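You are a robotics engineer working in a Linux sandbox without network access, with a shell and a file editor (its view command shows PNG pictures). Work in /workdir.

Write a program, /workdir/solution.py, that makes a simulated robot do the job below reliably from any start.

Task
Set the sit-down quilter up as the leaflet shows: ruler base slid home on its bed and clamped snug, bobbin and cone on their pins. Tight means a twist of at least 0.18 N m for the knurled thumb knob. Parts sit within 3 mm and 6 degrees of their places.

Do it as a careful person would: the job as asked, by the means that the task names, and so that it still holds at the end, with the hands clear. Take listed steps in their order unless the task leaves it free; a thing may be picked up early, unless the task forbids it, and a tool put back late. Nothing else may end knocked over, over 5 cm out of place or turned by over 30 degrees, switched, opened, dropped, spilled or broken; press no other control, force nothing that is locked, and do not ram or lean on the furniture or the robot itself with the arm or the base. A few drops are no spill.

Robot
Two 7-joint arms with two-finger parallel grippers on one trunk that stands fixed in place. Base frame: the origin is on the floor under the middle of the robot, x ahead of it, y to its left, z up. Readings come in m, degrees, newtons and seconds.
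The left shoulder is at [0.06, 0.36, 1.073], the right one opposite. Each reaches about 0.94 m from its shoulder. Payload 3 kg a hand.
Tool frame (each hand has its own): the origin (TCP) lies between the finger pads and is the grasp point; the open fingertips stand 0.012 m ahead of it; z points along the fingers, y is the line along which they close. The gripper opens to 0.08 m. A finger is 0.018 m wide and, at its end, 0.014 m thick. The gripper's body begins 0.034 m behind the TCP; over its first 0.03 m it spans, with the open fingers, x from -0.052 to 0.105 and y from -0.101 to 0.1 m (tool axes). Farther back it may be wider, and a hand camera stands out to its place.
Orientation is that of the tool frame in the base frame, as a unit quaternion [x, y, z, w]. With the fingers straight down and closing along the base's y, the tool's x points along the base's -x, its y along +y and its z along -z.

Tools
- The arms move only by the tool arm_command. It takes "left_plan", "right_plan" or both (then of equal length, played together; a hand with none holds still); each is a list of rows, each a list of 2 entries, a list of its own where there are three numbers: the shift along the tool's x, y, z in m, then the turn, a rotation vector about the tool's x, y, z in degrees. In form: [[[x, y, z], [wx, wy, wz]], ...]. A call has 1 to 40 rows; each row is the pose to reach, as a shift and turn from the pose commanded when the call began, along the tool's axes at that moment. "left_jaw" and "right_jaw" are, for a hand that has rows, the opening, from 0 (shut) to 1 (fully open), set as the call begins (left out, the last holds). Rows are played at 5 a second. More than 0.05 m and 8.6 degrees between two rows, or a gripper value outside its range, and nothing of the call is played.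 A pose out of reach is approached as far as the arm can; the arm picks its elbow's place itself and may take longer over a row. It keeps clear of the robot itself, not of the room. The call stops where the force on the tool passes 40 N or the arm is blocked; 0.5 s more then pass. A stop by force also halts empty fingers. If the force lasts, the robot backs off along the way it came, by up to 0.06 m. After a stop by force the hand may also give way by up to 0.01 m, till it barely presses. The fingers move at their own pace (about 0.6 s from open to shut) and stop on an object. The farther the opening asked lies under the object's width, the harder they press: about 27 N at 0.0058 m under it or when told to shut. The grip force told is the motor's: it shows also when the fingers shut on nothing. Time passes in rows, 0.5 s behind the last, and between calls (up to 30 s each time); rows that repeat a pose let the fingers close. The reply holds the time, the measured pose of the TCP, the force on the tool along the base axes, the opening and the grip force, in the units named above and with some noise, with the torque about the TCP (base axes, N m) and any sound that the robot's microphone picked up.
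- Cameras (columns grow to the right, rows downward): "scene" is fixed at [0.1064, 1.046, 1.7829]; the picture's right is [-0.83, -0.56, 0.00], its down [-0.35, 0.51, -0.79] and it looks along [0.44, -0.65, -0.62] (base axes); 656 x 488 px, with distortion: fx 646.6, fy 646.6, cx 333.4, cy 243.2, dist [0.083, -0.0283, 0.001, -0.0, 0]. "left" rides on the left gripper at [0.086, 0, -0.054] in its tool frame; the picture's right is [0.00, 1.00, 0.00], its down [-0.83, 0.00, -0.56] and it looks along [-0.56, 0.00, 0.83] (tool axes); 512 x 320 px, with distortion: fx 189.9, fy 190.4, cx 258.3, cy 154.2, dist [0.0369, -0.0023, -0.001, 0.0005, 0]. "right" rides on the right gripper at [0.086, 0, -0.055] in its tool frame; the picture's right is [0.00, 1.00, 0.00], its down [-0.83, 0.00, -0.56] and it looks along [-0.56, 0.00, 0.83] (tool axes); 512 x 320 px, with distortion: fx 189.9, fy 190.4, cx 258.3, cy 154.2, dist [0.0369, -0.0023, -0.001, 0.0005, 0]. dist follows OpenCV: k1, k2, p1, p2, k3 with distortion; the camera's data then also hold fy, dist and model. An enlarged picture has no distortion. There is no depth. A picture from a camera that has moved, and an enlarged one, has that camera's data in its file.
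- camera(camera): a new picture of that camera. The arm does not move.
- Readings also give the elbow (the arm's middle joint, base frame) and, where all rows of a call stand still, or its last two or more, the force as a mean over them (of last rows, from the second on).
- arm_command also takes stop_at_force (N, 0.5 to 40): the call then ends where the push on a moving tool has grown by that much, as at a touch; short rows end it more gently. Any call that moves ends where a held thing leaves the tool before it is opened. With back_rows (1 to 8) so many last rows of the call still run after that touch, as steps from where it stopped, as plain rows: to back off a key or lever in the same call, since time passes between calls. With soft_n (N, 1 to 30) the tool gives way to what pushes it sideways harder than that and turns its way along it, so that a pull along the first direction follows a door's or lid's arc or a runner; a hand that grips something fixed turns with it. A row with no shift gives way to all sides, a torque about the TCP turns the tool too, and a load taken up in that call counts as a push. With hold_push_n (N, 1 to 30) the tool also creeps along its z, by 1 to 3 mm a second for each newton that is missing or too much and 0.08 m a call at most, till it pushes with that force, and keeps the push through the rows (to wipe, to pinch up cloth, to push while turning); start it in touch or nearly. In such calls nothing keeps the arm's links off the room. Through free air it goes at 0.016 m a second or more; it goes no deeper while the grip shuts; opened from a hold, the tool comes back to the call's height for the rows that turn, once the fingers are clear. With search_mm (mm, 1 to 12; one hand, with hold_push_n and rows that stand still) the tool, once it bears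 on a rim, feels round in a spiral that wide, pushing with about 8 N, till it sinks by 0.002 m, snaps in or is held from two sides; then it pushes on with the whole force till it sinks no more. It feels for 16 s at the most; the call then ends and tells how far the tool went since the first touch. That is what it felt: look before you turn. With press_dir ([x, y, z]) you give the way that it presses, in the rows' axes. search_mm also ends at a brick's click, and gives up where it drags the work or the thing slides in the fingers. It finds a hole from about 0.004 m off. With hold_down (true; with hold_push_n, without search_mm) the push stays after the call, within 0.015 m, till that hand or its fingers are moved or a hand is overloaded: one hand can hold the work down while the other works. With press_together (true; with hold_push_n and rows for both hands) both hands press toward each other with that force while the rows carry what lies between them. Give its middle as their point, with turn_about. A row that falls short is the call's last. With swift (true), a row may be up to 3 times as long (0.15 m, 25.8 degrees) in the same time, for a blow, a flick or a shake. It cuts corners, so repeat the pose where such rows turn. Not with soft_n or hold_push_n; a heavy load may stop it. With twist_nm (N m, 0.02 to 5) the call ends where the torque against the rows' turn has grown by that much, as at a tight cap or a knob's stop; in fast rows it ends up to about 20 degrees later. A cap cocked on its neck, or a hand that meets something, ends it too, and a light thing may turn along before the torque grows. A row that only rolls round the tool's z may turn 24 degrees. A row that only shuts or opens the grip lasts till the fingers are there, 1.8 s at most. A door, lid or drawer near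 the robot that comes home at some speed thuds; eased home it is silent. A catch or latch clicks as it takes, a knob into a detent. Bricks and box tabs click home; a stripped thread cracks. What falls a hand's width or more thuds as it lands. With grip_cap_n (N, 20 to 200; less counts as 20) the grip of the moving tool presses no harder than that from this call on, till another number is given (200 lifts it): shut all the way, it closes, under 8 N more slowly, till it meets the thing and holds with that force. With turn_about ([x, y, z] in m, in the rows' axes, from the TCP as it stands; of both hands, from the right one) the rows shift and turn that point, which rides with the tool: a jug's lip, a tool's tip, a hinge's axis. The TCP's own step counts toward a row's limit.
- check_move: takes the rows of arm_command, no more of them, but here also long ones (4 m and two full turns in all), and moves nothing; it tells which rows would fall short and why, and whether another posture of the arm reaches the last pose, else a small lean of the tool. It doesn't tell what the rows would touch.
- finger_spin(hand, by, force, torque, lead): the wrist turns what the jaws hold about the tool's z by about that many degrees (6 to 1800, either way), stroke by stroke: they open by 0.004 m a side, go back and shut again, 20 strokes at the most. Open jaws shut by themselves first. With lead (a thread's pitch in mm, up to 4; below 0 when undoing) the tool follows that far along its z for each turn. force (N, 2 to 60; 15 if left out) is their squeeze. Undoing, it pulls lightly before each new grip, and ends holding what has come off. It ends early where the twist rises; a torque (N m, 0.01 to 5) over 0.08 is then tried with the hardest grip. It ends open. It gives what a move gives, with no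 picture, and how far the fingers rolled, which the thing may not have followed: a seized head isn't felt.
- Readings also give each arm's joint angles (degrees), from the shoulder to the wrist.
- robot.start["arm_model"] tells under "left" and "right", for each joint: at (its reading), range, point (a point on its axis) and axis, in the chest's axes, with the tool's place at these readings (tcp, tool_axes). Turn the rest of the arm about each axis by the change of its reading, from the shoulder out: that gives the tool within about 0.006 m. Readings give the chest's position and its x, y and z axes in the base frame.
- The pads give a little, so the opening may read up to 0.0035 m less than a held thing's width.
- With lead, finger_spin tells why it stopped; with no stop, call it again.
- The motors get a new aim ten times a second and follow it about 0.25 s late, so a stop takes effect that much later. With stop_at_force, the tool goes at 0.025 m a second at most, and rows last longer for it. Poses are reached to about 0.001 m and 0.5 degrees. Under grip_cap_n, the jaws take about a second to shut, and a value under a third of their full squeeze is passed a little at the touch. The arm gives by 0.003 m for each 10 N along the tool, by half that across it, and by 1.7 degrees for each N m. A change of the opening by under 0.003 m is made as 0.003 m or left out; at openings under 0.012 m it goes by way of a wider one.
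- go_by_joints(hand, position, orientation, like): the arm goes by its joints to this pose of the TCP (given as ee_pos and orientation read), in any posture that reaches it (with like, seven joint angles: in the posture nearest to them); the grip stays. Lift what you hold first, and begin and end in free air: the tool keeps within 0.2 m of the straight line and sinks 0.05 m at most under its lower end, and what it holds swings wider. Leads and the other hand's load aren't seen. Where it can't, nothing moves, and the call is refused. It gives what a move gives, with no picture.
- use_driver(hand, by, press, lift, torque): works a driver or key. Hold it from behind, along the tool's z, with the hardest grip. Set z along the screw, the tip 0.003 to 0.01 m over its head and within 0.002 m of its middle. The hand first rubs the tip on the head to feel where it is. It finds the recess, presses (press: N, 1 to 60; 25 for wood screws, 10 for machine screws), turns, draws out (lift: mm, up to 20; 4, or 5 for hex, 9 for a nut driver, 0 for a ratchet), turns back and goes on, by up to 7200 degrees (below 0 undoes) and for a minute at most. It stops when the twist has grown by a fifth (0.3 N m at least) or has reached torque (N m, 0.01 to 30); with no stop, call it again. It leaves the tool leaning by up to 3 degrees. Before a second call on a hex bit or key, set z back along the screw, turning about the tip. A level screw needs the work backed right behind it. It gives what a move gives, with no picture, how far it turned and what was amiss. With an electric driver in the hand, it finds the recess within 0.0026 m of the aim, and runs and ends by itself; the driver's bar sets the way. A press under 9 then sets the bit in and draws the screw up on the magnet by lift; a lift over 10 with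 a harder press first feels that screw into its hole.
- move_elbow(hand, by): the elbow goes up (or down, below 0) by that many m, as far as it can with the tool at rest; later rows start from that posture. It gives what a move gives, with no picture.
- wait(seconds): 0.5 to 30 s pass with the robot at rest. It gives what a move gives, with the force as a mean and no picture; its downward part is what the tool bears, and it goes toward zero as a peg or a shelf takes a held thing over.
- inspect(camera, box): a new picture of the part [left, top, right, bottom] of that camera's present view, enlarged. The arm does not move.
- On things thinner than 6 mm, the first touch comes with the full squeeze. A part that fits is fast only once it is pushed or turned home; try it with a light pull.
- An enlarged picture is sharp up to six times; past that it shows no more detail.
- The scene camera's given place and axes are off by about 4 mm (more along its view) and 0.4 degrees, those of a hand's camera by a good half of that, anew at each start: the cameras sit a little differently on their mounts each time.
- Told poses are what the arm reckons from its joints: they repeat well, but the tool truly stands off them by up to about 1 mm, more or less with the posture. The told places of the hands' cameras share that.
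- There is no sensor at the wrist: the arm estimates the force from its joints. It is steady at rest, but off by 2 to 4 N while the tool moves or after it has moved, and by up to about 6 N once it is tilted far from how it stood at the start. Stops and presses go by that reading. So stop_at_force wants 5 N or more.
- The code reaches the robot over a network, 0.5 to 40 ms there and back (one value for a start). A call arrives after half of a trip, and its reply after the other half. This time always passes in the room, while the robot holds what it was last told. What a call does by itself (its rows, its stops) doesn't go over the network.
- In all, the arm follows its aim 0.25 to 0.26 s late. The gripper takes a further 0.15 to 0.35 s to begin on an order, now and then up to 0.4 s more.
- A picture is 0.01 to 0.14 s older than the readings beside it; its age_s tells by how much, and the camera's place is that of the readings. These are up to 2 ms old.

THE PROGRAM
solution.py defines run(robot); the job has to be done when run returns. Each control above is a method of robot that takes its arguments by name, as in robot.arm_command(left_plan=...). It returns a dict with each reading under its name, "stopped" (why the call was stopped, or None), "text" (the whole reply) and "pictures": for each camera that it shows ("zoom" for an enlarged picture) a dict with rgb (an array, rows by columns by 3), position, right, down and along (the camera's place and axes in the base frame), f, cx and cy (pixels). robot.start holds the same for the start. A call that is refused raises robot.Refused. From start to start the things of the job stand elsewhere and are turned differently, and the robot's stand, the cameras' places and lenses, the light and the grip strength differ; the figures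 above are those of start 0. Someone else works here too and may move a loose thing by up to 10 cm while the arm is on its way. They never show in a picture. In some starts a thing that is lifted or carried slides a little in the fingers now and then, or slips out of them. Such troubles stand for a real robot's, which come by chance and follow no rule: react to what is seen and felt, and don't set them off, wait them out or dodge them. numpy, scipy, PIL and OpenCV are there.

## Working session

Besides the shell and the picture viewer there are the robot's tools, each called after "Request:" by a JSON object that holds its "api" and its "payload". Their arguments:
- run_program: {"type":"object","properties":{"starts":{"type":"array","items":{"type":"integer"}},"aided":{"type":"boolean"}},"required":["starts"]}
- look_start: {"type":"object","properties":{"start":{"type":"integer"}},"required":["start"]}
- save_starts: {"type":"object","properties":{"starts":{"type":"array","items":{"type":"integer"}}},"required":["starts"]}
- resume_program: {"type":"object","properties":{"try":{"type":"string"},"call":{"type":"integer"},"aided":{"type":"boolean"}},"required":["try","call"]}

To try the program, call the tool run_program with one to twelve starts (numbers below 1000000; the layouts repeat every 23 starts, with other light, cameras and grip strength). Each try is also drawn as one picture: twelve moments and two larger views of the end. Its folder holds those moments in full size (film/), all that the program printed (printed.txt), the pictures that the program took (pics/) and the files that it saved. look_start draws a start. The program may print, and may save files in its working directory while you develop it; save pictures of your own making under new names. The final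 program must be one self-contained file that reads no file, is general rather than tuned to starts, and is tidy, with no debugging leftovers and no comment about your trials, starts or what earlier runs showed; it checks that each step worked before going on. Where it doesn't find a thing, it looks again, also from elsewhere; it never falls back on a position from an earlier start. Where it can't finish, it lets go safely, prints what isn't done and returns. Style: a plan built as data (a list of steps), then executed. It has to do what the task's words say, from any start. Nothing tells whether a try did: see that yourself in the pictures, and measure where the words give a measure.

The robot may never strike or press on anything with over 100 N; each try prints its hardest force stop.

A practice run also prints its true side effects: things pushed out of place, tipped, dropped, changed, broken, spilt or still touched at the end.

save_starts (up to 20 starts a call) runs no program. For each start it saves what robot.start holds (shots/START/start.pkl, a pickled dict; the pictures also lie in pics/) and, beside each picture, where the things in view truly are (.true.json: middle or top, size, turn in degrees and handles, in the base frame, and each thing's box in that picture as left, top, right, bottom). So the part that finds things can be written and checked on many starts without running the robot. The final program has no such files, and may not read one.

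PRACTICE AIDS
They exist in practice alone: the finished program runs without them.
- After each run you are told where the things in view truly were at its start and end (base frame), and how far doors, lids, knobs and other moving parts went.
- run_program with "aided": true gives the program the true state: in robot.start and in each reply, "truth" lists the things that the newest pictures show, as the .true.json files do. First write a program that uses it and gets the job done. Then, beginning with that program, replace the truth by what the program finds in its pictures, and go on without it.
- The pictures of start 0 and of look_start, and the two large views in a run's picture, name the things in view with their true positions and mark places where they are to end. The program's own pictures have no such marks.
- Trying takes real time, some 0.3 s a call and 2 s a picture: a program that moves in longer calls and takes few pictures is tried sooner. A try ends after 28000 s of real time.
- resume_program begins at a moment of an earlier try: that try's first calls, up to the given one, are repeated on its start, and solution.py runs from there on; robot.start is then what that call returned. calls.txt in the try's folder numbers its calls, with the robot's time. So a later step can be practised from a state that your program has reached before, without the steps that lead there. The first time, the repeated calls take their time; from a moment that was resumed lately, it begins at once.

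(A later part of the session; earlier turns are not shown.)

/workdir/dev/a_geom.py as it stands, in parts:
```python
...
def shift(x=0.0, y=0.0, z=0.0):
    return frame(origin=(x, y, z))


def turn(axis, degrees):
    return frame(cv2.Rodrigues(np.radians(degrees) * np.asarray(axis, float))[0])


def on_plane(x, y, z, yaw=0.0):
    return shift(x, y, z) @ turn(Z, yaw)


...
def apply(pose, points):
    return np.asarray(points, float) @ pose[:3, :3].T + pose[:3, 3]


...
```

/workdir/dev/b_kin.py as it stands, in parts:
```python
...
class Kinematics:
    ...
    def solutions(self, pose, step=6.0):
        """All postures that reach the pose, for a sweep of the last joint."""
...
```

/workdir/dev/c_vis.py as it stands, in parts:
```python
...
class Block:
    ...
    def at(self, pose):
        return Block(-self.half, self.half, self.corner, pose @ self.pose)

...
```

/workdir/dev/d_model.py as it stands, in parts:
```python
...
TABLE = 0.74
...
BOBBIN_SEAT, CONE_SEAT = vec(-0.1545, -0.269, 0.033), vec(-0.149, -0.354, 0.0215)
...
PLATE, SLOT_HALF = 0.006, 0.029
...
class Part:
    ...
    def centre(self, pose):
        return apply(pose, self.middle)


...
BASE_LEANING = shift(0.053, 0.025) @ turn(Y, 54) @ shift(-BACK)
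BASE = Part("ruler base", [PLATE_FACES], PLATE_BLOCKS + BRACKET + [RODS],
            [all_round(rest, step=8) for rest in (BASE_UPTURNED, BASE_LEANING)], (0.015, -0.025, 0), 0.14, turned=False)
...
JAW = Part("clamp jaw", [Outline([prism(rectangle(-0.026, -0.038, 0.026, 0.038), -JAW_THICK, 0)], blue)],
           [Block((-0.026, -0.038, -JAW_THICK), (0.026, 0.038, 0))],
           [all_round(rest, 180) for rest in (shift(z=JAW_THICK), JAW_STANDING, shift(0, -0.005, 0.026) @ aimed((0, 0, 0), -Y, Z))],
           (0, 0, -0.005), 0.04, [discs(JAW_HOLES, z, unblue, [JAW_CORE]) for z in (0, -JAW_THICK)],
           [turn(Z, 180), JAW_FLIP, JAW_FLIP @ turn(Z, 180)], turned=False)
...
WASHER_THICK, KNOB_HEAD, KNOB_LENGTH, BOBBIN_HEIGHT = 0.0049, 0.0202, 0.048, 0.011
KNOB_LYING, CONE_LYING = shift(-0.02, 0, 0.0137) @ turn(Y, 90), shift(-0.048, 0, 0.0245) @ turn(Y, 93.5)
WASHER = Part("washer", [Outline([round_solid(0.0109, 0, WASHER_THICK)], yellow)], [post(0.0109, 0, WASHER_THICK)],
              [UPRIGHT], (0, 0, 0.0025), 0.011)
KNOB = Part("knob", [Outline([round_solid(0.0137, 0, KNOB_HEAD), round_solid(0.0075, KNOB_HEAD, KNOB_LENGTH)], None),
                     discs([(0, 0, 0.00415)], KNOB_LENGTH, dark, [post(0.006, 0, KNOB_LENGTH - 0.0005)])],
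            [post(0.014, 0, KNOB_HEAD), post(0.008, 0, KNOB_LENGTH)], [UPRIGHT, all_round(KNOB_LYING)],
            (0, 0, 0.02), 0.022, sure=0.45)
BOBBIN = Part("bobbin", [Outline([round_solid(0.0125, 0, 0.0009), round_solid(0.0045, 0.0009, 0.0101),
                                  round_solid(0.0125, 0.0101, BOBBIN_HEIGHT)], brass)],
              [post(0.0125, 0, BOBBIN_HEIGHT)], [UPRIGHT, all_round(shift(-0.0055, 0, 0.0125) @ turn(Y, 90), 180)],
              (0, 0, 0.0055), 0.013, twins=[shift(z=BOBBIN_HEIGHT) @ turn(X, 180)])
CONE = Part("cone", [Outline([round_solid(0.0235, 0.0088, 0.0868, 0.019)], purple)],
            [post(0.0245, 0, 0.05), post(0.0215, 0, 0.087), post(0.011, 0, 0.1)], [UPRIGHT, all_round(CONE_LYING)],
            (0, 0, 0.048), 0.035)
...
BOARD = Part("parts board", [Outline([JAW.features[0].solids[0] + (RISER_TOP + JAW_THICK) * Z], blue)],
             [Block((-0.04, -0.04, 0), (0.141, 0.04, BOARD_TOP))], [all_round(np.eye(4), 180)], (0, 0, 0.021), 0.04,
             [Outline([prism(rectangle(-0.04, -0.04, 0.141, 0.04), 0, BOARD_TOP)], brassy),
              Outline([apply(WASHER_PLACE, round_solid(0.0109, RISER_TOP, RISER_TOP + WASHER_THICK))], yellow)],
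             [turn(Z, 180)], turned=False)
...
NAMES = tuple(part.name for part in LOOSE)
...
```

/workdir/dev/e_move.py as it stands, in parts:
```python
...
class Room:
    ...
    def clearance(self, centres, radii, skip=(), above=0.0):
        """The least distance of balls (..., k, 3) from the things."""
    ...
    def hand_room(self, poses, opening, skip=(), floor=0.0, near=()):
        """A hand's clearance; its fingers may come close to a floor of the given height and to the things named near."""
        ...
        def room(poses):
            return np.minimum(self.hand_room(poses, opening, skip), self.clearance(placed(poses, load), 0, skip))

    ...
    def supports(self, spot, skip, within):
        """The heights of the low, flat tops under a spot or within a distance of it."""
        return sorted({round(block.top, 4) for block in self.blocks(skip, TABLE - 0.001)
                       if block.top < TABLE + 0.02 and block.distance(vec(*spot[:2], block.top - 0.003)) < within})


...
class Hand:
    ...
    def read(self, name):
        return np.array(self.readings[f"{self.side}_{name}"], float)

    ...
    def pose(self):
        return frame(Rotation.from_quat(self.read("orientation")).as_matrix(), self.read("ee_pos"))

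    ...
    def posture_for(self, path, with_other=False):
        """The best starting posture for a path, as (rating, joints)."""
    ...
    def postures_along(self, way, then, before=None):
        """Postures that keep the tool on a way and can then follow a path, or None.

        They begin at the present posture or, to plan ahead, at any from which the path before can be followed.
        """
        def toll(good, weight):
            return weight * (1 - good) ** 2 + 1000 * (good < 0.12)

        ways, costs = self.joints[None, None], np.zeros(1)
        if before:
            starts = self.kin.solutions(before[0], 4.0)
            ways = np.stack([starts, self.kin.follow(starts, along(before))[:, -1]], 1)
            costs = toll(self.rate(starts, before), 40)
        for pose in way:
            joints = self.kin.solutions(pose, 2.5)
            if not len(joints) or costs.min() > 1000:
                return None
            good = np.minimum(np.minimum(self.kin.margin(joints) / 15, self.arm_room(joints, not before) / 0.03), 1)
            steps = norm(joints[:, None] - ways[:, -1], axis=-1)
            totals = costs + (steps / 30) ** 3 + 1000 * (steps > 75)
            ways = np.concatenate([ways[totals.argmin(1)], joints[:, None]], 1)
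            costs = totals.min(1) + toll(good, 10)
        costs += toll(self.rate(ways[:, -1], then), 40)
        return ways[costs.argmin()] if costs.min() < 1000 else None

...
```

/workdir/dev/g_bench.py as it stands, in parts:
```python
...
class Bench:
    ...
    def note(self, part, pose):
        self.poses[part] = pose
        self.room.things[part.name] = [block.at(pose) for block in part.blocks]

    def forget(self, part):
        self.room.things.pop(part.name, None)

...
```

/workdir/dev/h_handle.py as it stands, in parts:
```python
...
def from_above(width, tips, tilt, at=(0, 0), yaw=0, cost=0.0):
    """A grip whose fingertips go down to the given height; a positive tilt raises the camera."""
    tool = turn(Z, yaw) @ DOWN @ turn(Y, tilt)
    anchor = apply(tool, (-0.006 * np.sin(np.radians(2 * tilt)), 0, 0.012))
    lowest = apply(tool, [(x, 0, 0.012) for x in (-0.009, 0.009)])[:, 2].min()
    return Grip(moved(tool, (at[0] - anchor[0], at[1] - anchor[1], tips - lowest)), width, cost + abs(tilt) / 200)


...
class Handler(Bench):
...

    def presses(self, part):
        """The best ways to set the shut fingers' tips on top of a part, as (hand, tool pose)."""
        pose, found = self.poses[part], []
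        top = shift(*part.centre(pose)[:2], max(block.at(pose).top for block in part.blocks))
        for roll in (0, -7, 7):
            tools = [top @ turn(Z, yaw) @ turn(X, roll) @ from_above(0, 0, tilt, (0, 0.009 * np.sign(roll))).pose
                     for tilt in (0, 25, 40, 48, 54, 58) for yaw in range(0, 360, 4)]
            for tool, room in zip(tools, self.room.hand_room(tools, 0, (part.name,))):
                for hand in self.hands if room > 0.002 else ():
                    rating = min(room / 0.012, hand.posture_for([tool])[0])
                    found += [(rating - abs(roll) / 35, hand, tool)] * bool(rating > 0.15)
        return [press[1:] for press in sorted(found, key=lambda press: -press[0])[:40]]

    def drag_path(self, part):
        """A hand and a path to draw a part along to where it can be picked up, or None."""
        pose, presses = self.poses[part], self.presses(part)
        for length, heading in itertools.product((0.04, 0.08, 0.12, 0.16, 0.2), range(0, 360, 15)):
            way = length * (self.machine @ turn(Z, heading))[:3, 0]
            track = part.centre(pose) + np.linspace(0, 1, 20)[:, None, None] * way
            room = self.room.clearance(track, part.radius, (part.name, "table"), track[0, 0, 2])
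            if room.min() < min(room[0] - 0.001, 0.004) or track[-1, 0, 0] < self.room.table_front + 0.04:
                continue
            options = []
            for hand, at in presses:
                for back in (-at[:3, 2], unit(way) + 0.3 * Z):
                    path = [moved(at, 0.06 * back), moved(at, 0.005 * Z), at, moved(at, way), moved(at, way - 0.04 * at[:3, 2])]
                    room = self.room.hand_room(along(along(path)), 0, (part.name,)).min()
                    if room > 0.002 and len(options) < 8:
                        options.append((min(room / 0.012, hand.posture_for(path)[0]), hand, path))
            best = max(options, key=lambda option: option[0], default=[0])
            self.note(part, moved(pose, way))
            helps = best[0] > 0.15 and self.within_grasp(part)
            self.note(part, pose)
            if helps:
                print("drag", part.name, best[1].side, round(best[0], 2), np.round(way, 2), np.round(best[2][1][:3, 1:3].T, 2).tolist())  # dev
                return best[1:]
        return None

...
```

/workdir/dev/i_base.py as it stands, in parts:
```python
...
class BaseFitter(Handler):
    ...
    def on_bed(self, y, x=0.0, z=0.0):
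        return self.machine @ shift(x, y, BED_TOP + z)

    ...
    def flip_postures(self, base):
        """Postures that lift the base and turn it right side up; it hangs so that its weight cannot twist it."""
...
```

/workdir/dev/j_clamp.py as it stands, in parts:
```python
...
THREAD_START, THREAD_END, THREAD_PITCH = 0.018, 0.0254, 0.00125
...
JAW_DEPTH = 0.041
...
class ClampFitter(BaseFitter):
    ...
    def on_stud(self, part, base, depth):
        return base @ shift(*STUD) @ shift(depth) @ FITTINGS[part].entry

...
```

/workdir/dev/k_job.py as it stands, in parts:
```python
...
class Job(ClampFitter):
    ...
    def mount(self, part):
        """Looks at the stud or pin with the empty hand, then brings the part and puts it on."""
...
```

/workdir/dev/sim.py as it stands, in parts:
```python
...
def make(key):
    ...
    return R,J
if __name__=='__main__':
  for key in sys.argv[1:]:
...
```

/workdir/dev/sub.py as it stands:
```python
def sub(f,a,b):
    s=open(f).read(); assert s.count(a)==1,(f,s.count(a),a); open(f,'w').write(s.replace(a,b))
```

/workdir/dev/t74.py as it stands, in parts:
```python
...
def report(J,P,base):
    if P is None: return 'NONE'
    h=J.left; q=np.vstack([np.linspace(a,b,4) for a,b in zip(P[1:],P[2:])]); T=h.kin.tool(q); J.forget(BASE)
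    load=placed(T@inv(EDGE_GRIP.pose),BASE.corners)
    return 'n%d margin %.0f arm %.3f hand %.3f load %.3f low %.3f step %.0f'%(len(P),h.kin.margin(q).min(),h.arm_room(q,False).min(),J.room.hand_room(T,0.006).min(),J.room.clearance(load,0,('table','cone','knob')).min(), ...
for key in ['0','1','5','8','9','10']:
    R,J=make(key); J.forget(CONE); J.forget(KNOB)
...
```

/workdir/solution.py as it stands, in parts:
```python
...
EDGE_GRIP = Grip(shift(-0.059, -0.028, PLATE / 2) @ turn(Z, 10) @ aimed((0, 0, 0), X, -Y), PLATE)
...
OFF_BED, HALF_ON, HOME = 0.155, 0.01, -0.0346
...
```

```bash
cd /workdir/dev; cat > /tmp/e.py <<'E'
from sub import sub
sub('e_move.py','''            starts = self.kin.solutions(before[0], 4.0)
            ways =''','''            starts = self.kin.solutions(before[0], 4.0)
            if not len(starts):
                return None
            ways =''')
E
PYTHONPATH=. python3 /tmp/e.py; python3 t74.py
```

```text
0 [0.83 0.21] n26 margin 14 arm 0.072 hand 0.006 load 0.015 low 0.032 step 32
    -60:NONE | -30:n11 m 7 arm 0.097 | 0:n10 m 6 arm 0.097 | 30:n9 m 14 arm 0.097 | 60:n8 m 14 arm 0.093 | 90:n9 m 14 arm 0.051 | 120:NONE | 150:NONE | 180:NONE
1 [0.78 0.11] n26 margin 14 arm 0.074 hand 0.006 load 0.015 low 0.034 step 30
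[[ -16   68   42  140 -129  132   81]
 [ -23   56   44  145 -131  125   76]
 [ -38   52   55  146 -133  113   67]
 [ -49   50   64  144 -130   99   60]
 [ -59   55   73  140 -128   92   50]
 [ -65   62   80  134 -123   87   40]
 [ -66   71   86  127 -117   86   30]
 [ -65   75   89  117 -109   85   22]
 [ -71   78   89  121 -111   73    2]
 [ -75   78   87  121 -106   60  -20]
 [ -77   84   88  120  -99   56  -48]
 [ -76   76   83  117  -78   47  -78]
 [ -75   83   87  111  -69   57 -105]
 [ -71   82   87  104  -57   67 -130]
 [ -64   80   86   94  -49   78 -153]
 [ -56   78   85   83  -46   92 -173]
 [ -53   64   76   87  -47   87 -175]
 [ -49   53   68   93  -51   81 -175]
 [ -43   45   61   99  -58   75 -170]
 [ -36   38   53  104  -67   71 -163]
 [ -28   34   45  109  -79   71 -153]
 [ -32   41   54  114 -103   82 -143]
 [ -16   37   37  118 -114   81 -130]
 [  -2   39   24  120 -126   89 -118]
 [  10   35   10  122 -136   76 -110]
 [  20   34   -3  122 -150   68 -100]]
    -60:NONE | -30:n11 m 17 arm 0.098 | 0:n10 m 17 arm 0.098 | 30:n9 m 17 arm 0.098 | 60:n8 m 17 arm 0.093 | 90:n9 m 17 arm 0.052 | 120:n11 m 17 arm 0.047 | 150:NONE | 180:NONE
5 [0.78 0.31] n26 margin 11 arm 0.072 hand 0.006 load 0.015 low 0.033 step 33
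    -60:NONE | -30:n11 m 5 arm 0.072 | 0:n10 m 11 arm 0.096 | 30:n9 m 11 arm 0.095 | 60:n8 m 11 arm 0.093 | 90:n9 m 11 arm 0.052 | 120:n11 m 11 arm 0.044 | 150:NONE | 180:NONE
8 [0.88 0.06] NONE
    -60:NONE | -30:NONE | 0:n10 m 9 arm 0.098 | 30:n9 m 21 arm 0.098 | 60:n8 m 15 arm 0.093 | 90:NONE | 120:NONE | 150:NONE | 180:NONE
9 [0.78 0.01] n26 margin 16 arm 0.073 hand 0.007 load 0.015 low 0.032 step 30
    -60:n13 m 4 arm 0.098 | -30:n11 m 19 arm 0.098 | 0:n10 m 15 arm 0.098 | 30:n9 m 16 arm 0.098 | 60:n8 m 21 arm 0.093 | 90:n9 m 16 arm 0.052 | 120:NONE | 150:NONE | 180:NONE
10 [0.78 0.16] n26 margin 13 arm 0.076 hand 0.006 load 0.015 low 0.034 step 32
    -60:NONE | -30:n11 m 13 arm 0.098 | 0:n10 m 15 arm 0.097 | 30:n9 m 15 arm 0.097 | 60:n8 m 15 arm 0.093 | 90:n9 m 15 arm 0.051 | 120:n11 m 13 arm 0.048 | 150:NONE | 180:NONE
```

```bash
cd /workdir/dev; cat > t75.py <<'E'
exec(open('t74.py').read().split('for key in')[0])
Js={}
for key in ['8','0','5','9','1']:
    R,J=make(key); J.forget(CONE); J.forget(KNOB); Js[key]=J
for x,y,z,y1,p in ((-0.12,0.24,0.2,75,120),(-0.12,0.24,0.2,100,118),(-0.12,0.24,0.2,115,118),(-0.14,0.24,0.2,95,118),(-0.12,0.26,0.2,100,114)):
    FLIP[:]=[(x,y,z,240,p),(x,y,z,y1,p),(x,y,z,y1-22,90),(x+0.01,y-0.01,z-0.01,55,45),(-0.09,0.18,0.146,30,0)]
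    print(FLIP[1])
    for key,J in Js.items():
        place=J.machine @ on_plane(J.table_front - 0.021, 0.22, PLATE, 55) @ turn(X, 180) @ shift(*-EDGE_GRIP.pose[:2, 3])
        J.note(BASE,place); P=J.flip_postures(place); out=report(J,P,place); row=[]
        for yaw in range(-30,151,30):
            B=J.machine@on_plane(x,y,0,yaw)@BASE_LEANING; J.note(BASE,B); row.append('%d'%yaw if J.flip_postures(B) is not None else '-')
        print('  ',key,out,' '.join(row))
E
python3 t75.py
```

```text
(-0.12, 0.24, 0.2, 75, 120)
   8 n25 margin 15 arm 0.088 hand 0.015 load 0.015 low 0.034 step 32 -30 0 30 60 90 - -
   0 n25 margin 12 arm 0.068 hand 0.014 load 0.015 low 0.033 step 32 -30 0 30 60 90 120 -
   5 n25 margin 9 arm 0.073 hand 0.014 load 0.015 low 0.029 step 32 -30 0 30 60 90 120 -
   9 n25 margin 20 arm 0.073 hand 0.015 load 0.015 low 0.031 step 32 -30 0 30 60 90 120 -
   1 n25 margin 14 arm 0.074 hand 0.015 load 0.015 low 0.033 step 30 -30 0 30 60 90 120 -
(-0.12, 0.24, 0.2, 100, 118)
   8 n24 margin 15 arm 0.088 hand 0.015 load 0.015 low 0.032 step 28 -30 0 30 60 90 - -
   0 n24 margin 15 arm 0.074 hand 0.015 load 0.015 low 0.030 step 30 -30 0 30 60 90 120 -
   5 n24 margin 11 arm 0.073 hand 0.015 load 0.015 low 0.030 step 33 -30 0 30 60 90 120 -
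   9 n24 margin 13 arm 0.072 hand 0.015 load 0.015 low 0.033 step 30 -30 0 30 60 90 120 -
   1 n24 margin 14 arm 0.074 hand 0.015 load 0.015 low 0.033 step 30 -30 0 30 60 90 120 -
(-0.12, 0.24, 0.2, 115, 118)
   8 n23 margin 15 arm 0.088 hand 0.015 load 0.015 low 0.031 step 30 -30 0 30 60 90 - -
   0 n23 margin 15 arm 0.074 hand 0.015 load 0.015 low 0.027 step 30 -30 0 30 60 90 120 -
   5 n23 margin 11 arm 0.073 hand 0.015 load 0.015 low 0.031 step 32 -30 0 30 60 90 120 -
   9 n23 margin 16 arm 0.073 hand 0.015 load 0.015 low 0.031 step 30 -30 0 30 60 90 120 -
   1 n23 margin 10 arm 0.074 hand 0.015 load 0.015 low 0.031 step 28 -30 0 30 60 90 120 -
(-0.14, 0.24, 0.2, 95, 118)
   8 n24 margin 15 arm 0.088 hand 0.019 load 0.015 low 0.024 step 30 -30 - 30 60 90 - -
   0 n24 margin 14 arm 0.071 hand 0.019 load 0.015 low 0.032 step 32 -30 - 30 60 90 - -
   5 n24 margin 11 arm 0.073 hand 0.019 load 0.015 low 0.027 step 32 -30 - 30 60 90 - 150
   9 n24 margin 16 arm 0.072 hand 0.019 load 0.015 low 0.032 step 32 -30 - 30 60 90 - 150
   1 n24 margin 14 arm 0.074 hand 0.019 load 0.015 low 0.034 step 30 -30 - 30 60 90 - 150
(-0.12, 0.26, 0.2, 100, 114)
   8 n24 margin 15 arm 0.088 hand 0.016 load 0.015 low 0.031 step 28 -30 0 30 60 90 - -
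   0 n24 margin 15 arm 0.074 hand 0.016 load 0.015 low 0.029 step 30 -30 0 30 60 90 120 -
   5 n24 margin 11 arm 0.073 hand 0.016 load 0.015 low 0.027 step 30 -30 0 30 60 90 120 -
   9 n24 margin 15 arm 0.072 hand 0.016 load 0.015 low 0.030 step 28 -30 0 30 60 90 120 -
   1 n24 margin 14 arm 0.074 hand 0.016 load 0.015 low 0.030 step 28 -30 0 30 60 90 120 -
```

```bash
cd /workdir/dev; cat > t76.py <<'E'
"""random drop scenarios, offline: t76.py PART N SEED [under]"""
import sys; args=sys.argv[1:]; src=open('sim.py').read(); exec(src[:src.index("if __name__")])
part=globals()[args[0]]; N=int(args[1]); rng=np.random.default_rng(int(args[2])); under=len(args)>3
ORDER=[JAW,WASHER,KNOB,BOBBIN,CONE]
def scenario(key):
    R,J=make(key); M=J.machine
    J.note(CONE,M@shift(-0.14,-0.49)); J.note(BOBBIN,M@shift(-0.06,-0.5)); J.note(KNOB,M@shift(-0.2,-0.16)@KNOB_LYING)
    B=J.on_bed(HOME); J.note(BASE,B)
    for p,d in zip(ORDER[:ORDER.index(part)],(JAW_DEPTH,THREAD_END+WASHER_THICK,THREAD_END,None)):
        J.note(p,J.on_stud(p,B,d) if d else M@shift(*BOBBIN_SEAT))
    J.forget(part)
    while True:
        if under: x,y=rng.uniform(-0.11,-0.03),rng.uniform(-0.16,0.0)
        else: x,y=rng.uniform(-0.25,-0.06),(rng.uniform(-0.55,-0.15) if part is CONE else rng.uniform(-0.5,0.1))
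        spot=apply(M,(x,y,0)); h=max(J.room.supports(spot,NAMES,-0.002),default=TABLE); k=rng.integers(len(part.stances)); st=part.stances[k]
        P=shift(*spot[:2],h)@st[rng.integers(len(st))]
        if part.twins and rng.random()<.5: P=P@part.twins[rng.integers(len(part.twins))]
        if J.room.clearance(apply(P,part.corners),0,(),h+0.001)>0.001: break
    J.note(part,P); return R,J,'%s M(%.2f,%.2f) at (%d,%d,%d) stance %d yaw %d'%(key,*M[:2,3],x*1000,y*1000,(h-TABLE)*1000,k,np.degrees(np.arctan2(P[1,2],P[0,2])))
for i in range(N):
    R,J,txt=scenario(str(rng.choice([0,1,2,5,8,9,10]))); t=time.time(); out=io.StringIO(); res='ok'; R.step=0
    with contextlib.redirect_stdout(out):
        try: J.mount(part)
        except Trouble as e: res=f'FAIL {e}'
        except Exception: res=traceback.format_exc()
    print(part.name,txt,res,'%ds'%(time.time()-t),'drags',out.getvalue().count('drag '),' '.join(R.picks),R.worst[:2] or '',flush=True)
E
(timeout 560 python3 t76.py WASHER 14 0 under > o1.txt 2>&1 &  timeout 560 python3 t76.py CONE 14 0 > o2.txt 2>&1; wait); cut -c1-200 o1.txt o2.txt
```

```text
washer 9 M(0.78,0.01) at (-88,-153,0) stance 1 yaw 10 FAIL no hand can bring the washer to its place 18s drags 0  
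washer 0 M(0.83,0.21) at (-36,-62,0) stance 1 yaw 130 FAIL no hand can bring the washer to its place 0s drags 0  
washer 5 M(0.78,0.31) at (-44,-159,18) stance 1 yaw -110 FAIL no hand can bring the washer to its place 0s drags 0  
washer 10 M(0.78,0.16) at (-51,-131,18) stance 0 yaw 0 FAIL no hand can bring the washer to its place 0s drags 0  
washer 10 M(0.78,0.16) at (-56,-56,0) stance 0 yaw 0 FAIL no hand can bring the washer to its place 0s drags 0  
washer 9 M(0.78,0.01) at (-30,-3,0) stance 0 yaw 0 FAIL no hand can bring the washer to its place 0s drags 0  
washer 10 M(0.78,0.16) at (-54,-97,18) stance 1 yaw 150 FAIL no hand can bring the washer to its place 0s drags 0  
washer 0 M(0.83,0.21) at (-35,-102,18) stance 0 yaw 0 FAIL no hand can bring the washer to its place 0s drags 0  
washer 1 M(0.78,0.11) at (-38,-123,18) stance 1 yaw -70 FAIL no hand can bring the washer to its place 0s drags 0  
washer 2 M(0.78,0.11) at (-47,-121,18) stance 1 yaw -40 FAIL no hand can bring the washer to its place 0s drags 0  
washer 10 M(0.78,0.16) at (-83,-135,0) stance 1 yaw 80 FAIL no hand can bring the washer to its place 0s drags 0  
washer 8 M(0.88,0.06) at (-105,-95,0) stance 0 yaw -90 ok 9s drags 1 sherR 
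washer 10 M(0.78,0.16) at (-59,-11,0) stance 0 yaw -90 FAIL no hand can bring the washer to its place 0s drags 0  
washer 5 M(0.78,0.31) at (-70,-91,0) stance 1 yaw 170 FAIL no hand can bring the washer to its place 0s drags 0  
cone 9 M(0.78,0.01) at (-198,-533,0) stance 1 yaw 20 ok 3s drags 0 coneR 
cone 0 M(0.83,0.21) at (-111,-332,18) stance 1 yaw -30 FAIL no hand can bring the cone to its place 7s drags 0  
cone 1 M(0.78,0.11) at (-249,-207,0) stance 1 yaw -170 ok 9s drags 0 coneR 
cone 0 M(0.83,0.21) at (-111,-479,0) stance 0 yaw 0 ok 1s drags 0 coneR 
cone 10 M(0.78,0.16) at (-147,-430,0) stance 0 yaw 0 ok 0s drags 0 coneR 
cone 2 M(0.78,0.11) at (-244,-500,0) stance 0 yaw 0 ok 1s drags 0 coneR 
cone 8 M(0.88,0.06) at (-150,-425,0) stance 0 yaw 0 ok 1s drags 0 coneR 
cone 5 M(0.78,0.31) at (-185,-393,18) stance 0 yaw 0 ok 0s drags 0 coneR 
cone 10 M(0.78,0.16) at (-206,-300,18) stance 0 yaw 0 ok 1s drags 0 coneR 
cone 0 M(0.83,0.21) at (-91,-235,18) stance 0 yaw 0 ok 1s drags 0 coneR 
cone 1 M(0.78,0.11) at (-83,-526,0) stance 1 yaw 119 ok 3s drags 0 coneR 
cone 8 M(0.88,0.06) at (-206,-529,0) stance 1 yaw 140 ok 4s drags 0 coneR 
cone 10 M(0.78,0.16) at (-193,-281,18) stance 1 yaw 70 ok 4s drags 0 coneR 
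cone 9 M(0.78,0.01) at (-180,-507,0) stance 1 yaw 180 ok 3s drags 0 coneR 
```

```bash
cd /workdir/dev; cat > /tmp/e.py <<'E'
from sub import sub
s=open('h_handle.py').read()
a=s.index('    def presses'); b=s.index('    def drag_path')
s=s[:a]+'''    def presses(self, part):
        """The best ways to set the shut fingers' tips on top of a part, as (hand, tool pose).

        On a flat part they may stand near the rim.
        """
        pose, found = self.poses[part], []
        top = shift(*part.centre(pose)[:2], max(block.at(pose).top for block in part.blocks))
        flat = abs(pose[2, 2]) > 0.9 and len(part.blocks) == 1
        for roll, aside in itertools.product((0, -7, 7), (0, 0.6 * part.radius)[:1 + flat]):
            tools = [top @ turn(Z, yaw) @ shift(aside * np.sign(tilt)) @ turn(X, roll)
                     @ from_above(0, 0, tilt, (0, 0.009 * np.sign(roll))).pose
                     for tilt in (0, 25, -25, 40, 48, 54, 58) for yaw in range(0, 360, 4)]
            rooms = self.room.hand_room(tools, 0, (part.name,))
            for index in np.argsort(-rooms, kind="stable")[:np.sum(rooms > 0.002)]:
                for hand in self.hands:
                    rating = min(rooms[index] / 0.012, hand.posture_for([tools[index]])[0])
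                    found += [(rating - abs(roll) / 35 - 0.2 * bool(aside), hand, tools[index])] * bool(rating > 0.15)
        return [press[1:] for press in sorted(found, key=lambda press: -press[0])[:40]]

'''+s[b:]
open('h_handle.py','w').write(s)
E
PYTHONPATH=. python3 /tmp/e.py; cat > t77.py <<'E'
import sys; src=open('sim.py').read(); exec(src[:src.index("if __name__")])
print(from_above(0,0,40).pose.round(3))
R,J=make('1'); M=J.machine
J.note(CONE,M@shift(-0.14,-0.49)); J.note(BOBBIN,M@shift(-0.06,-0.5)); J.note(KNOB,M@shift(-0.2,-0.5)@KNOB_LYING); J.forget(WASHER); J.forget(BOARD); del J.room.things['risers']
B=J.on_bed(HOME); J.note(BASE,B); J.note(JAW,J.on_stud(JAW,B,JAW_DEPTH))
for y in np.arange(-0.16,0.03,0.02):
    row=[]
    for x in np.arange(-0.11,-0.03,0.01):
        best=(0,0)
        for tilt in (0,15,25,-15,-25,-28,40,48,54,58,62):
          tools=[M@shift(x,y,0.005)@turn(Z,yaw)@turn(X,roll)@from_above(0,0,tilt,(0,0.009*np.sign(roll))).pose for yaw in range(0,360,6) for roll in (0,-7,7,15,-15)]
          r=J.room.hand_room(tools,0,('washer',)); best=max(best,(r.max(),tilt))
        row.append('%3d/%3d'%(best[0]*1000,best[1]))
    print('%5.2f'%y,' '.join(row))
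E
python3 t77.py
```

```text
[[-0.766  0.    -0.643  0.003]
 [ 0.     1.     0.     0.   ]
 [ 0.643  0.    -0.766  0.015]
 [ 0.     0.     0.     1.   ]]
-0.16   7/ 40   7/ 40   7/-28   7/-28   0/-28   0/  0   0/  0   0/  0
-0.14   7/ 40   7/ 40   7/-28   7/-28   0/-28   0/  0   0/  0   0/  0
-0.12   7/ 40   7/ 40   7/-28   7/-28   0/  0   0/  0   0/  0   0/  0
-0.10   7/ 40   7/ 40   5/ 48   4/ 54   0/  0   0/  0   0/  0   0/  0
-0.08   7/ 40   7/ 40   5/ 48   4/ 54   0/  0   0/  0   0/  0   0/  0
-0.06   7/ 40   7/ 40   7/ 48   4/ 54   0/ 54   0/  0   0/  0   0/  0
-0.04   7/ 40   7/ 40   7/ 48   7/-28   3/-28   0/  0   0/  0   0/  0
-0.02   7/ 40   7/ 40   7/ 48   7/-28   7/-28   0/  0   0/  0   0/  0
-0.00   7/ 40   7/ 40   7/ 40   7/ 48   7/-28   0/  0   0/  0   0/  0
 0.02   7/ 40   7/ 40   7/ 40   7/ 40   7/-28   4/-28   0/  0   0/  0
```

```bash
cd /workdir/dev; ls; wc -l *.py | tail -100 | grep -v ' t[0-9]'; cat mk.sh
```

```text
a_geom.py
b_kin.py
bak1
bak2
bak3
bak4
c_vis.py
d_model.py
devlib.py
e1.py
e10.py
e11.py
e12.py
e13.py
e14.py
e15.py
e16.py
e17.py
e18.py
e19.py
e2.py
e20.py
e21.py
e3.py
e30.py
e4.py
e5.py
e6.py
e7.py
e8.py
e9.py
e_move.py
f_find.py
g.py
g_bench.py
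h_handle.py
i_base.py
j_clamp.py
k_job.py
last.sh
lib0.py
logrob.py
mk.sh
mont.py
o1.txt
o2.txt
old
pic.py
ptf.sh
rs.sh
sim.py
sub.py
survey.pkl
t1.py
t10.py
t11.py
t12.py
t13.py
t14.py
t15.py
t16.py
t2.py
t20.py
t21.py
t22.py
t23.py
t24.py
t25.py
t26.py
t27.py
t28.py
t29.py
t3.py
t30.py
t31.py
t32.py
t33.py
t34.py
t35.py
t36.py
t37.py
t4.py
t40.py
t41.py
t42.py
t43.py
t44.py
t45.py
t5.py
t50.py
t51.py
t52.py
t53.py
t54.py
t55.py
t6.py
t60.py
t61.py
t62.py
t63.py
t64.py
t65.py
t66.py
t67.py
t68.py
t69.py
t7.py
t70.py
t71.py
t72.py
t73.py
t74.py
t75.py
t76.py
t77.py
t8.py
t9.py
tf.py
tr.sh
x0.py
y0.py
z1.py
z2.py
z3.py
z5.py
z6.py
    12 e18.py
    14 e19.py
    15 e2.py
    18 e20.py
    18 e21.py
    14 e3.py
    16 e30.py
    20 e4.py
     8 e5.py
    27 e6.py
    30 e7.py
    22 e8.py
     8 e9.py
   449 e_move.py
    49 f_find.py
    83 g.py
   160 g_bench.py
   350 h_handle.py
   150 i_base.py
   205 j_clamp.py
   174 k_job.py
    78 lib0.py
    35 logrob.py
    14 mont.py
     7 pic.py
    75 sim.py
     2 sub.py
    20 tf.py
    27 x0.py
    11 y0.py
    33 z1.py
     1 z2.py
    14 z3.py
    19 z5.py
    38 z6.py
  4056 total
#!/bin/bash
cd /workdir/dev; cat [a-z]_*.py "$@" logrob.py > ../solution.py; python3 -m py_compile ../solution.py
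```

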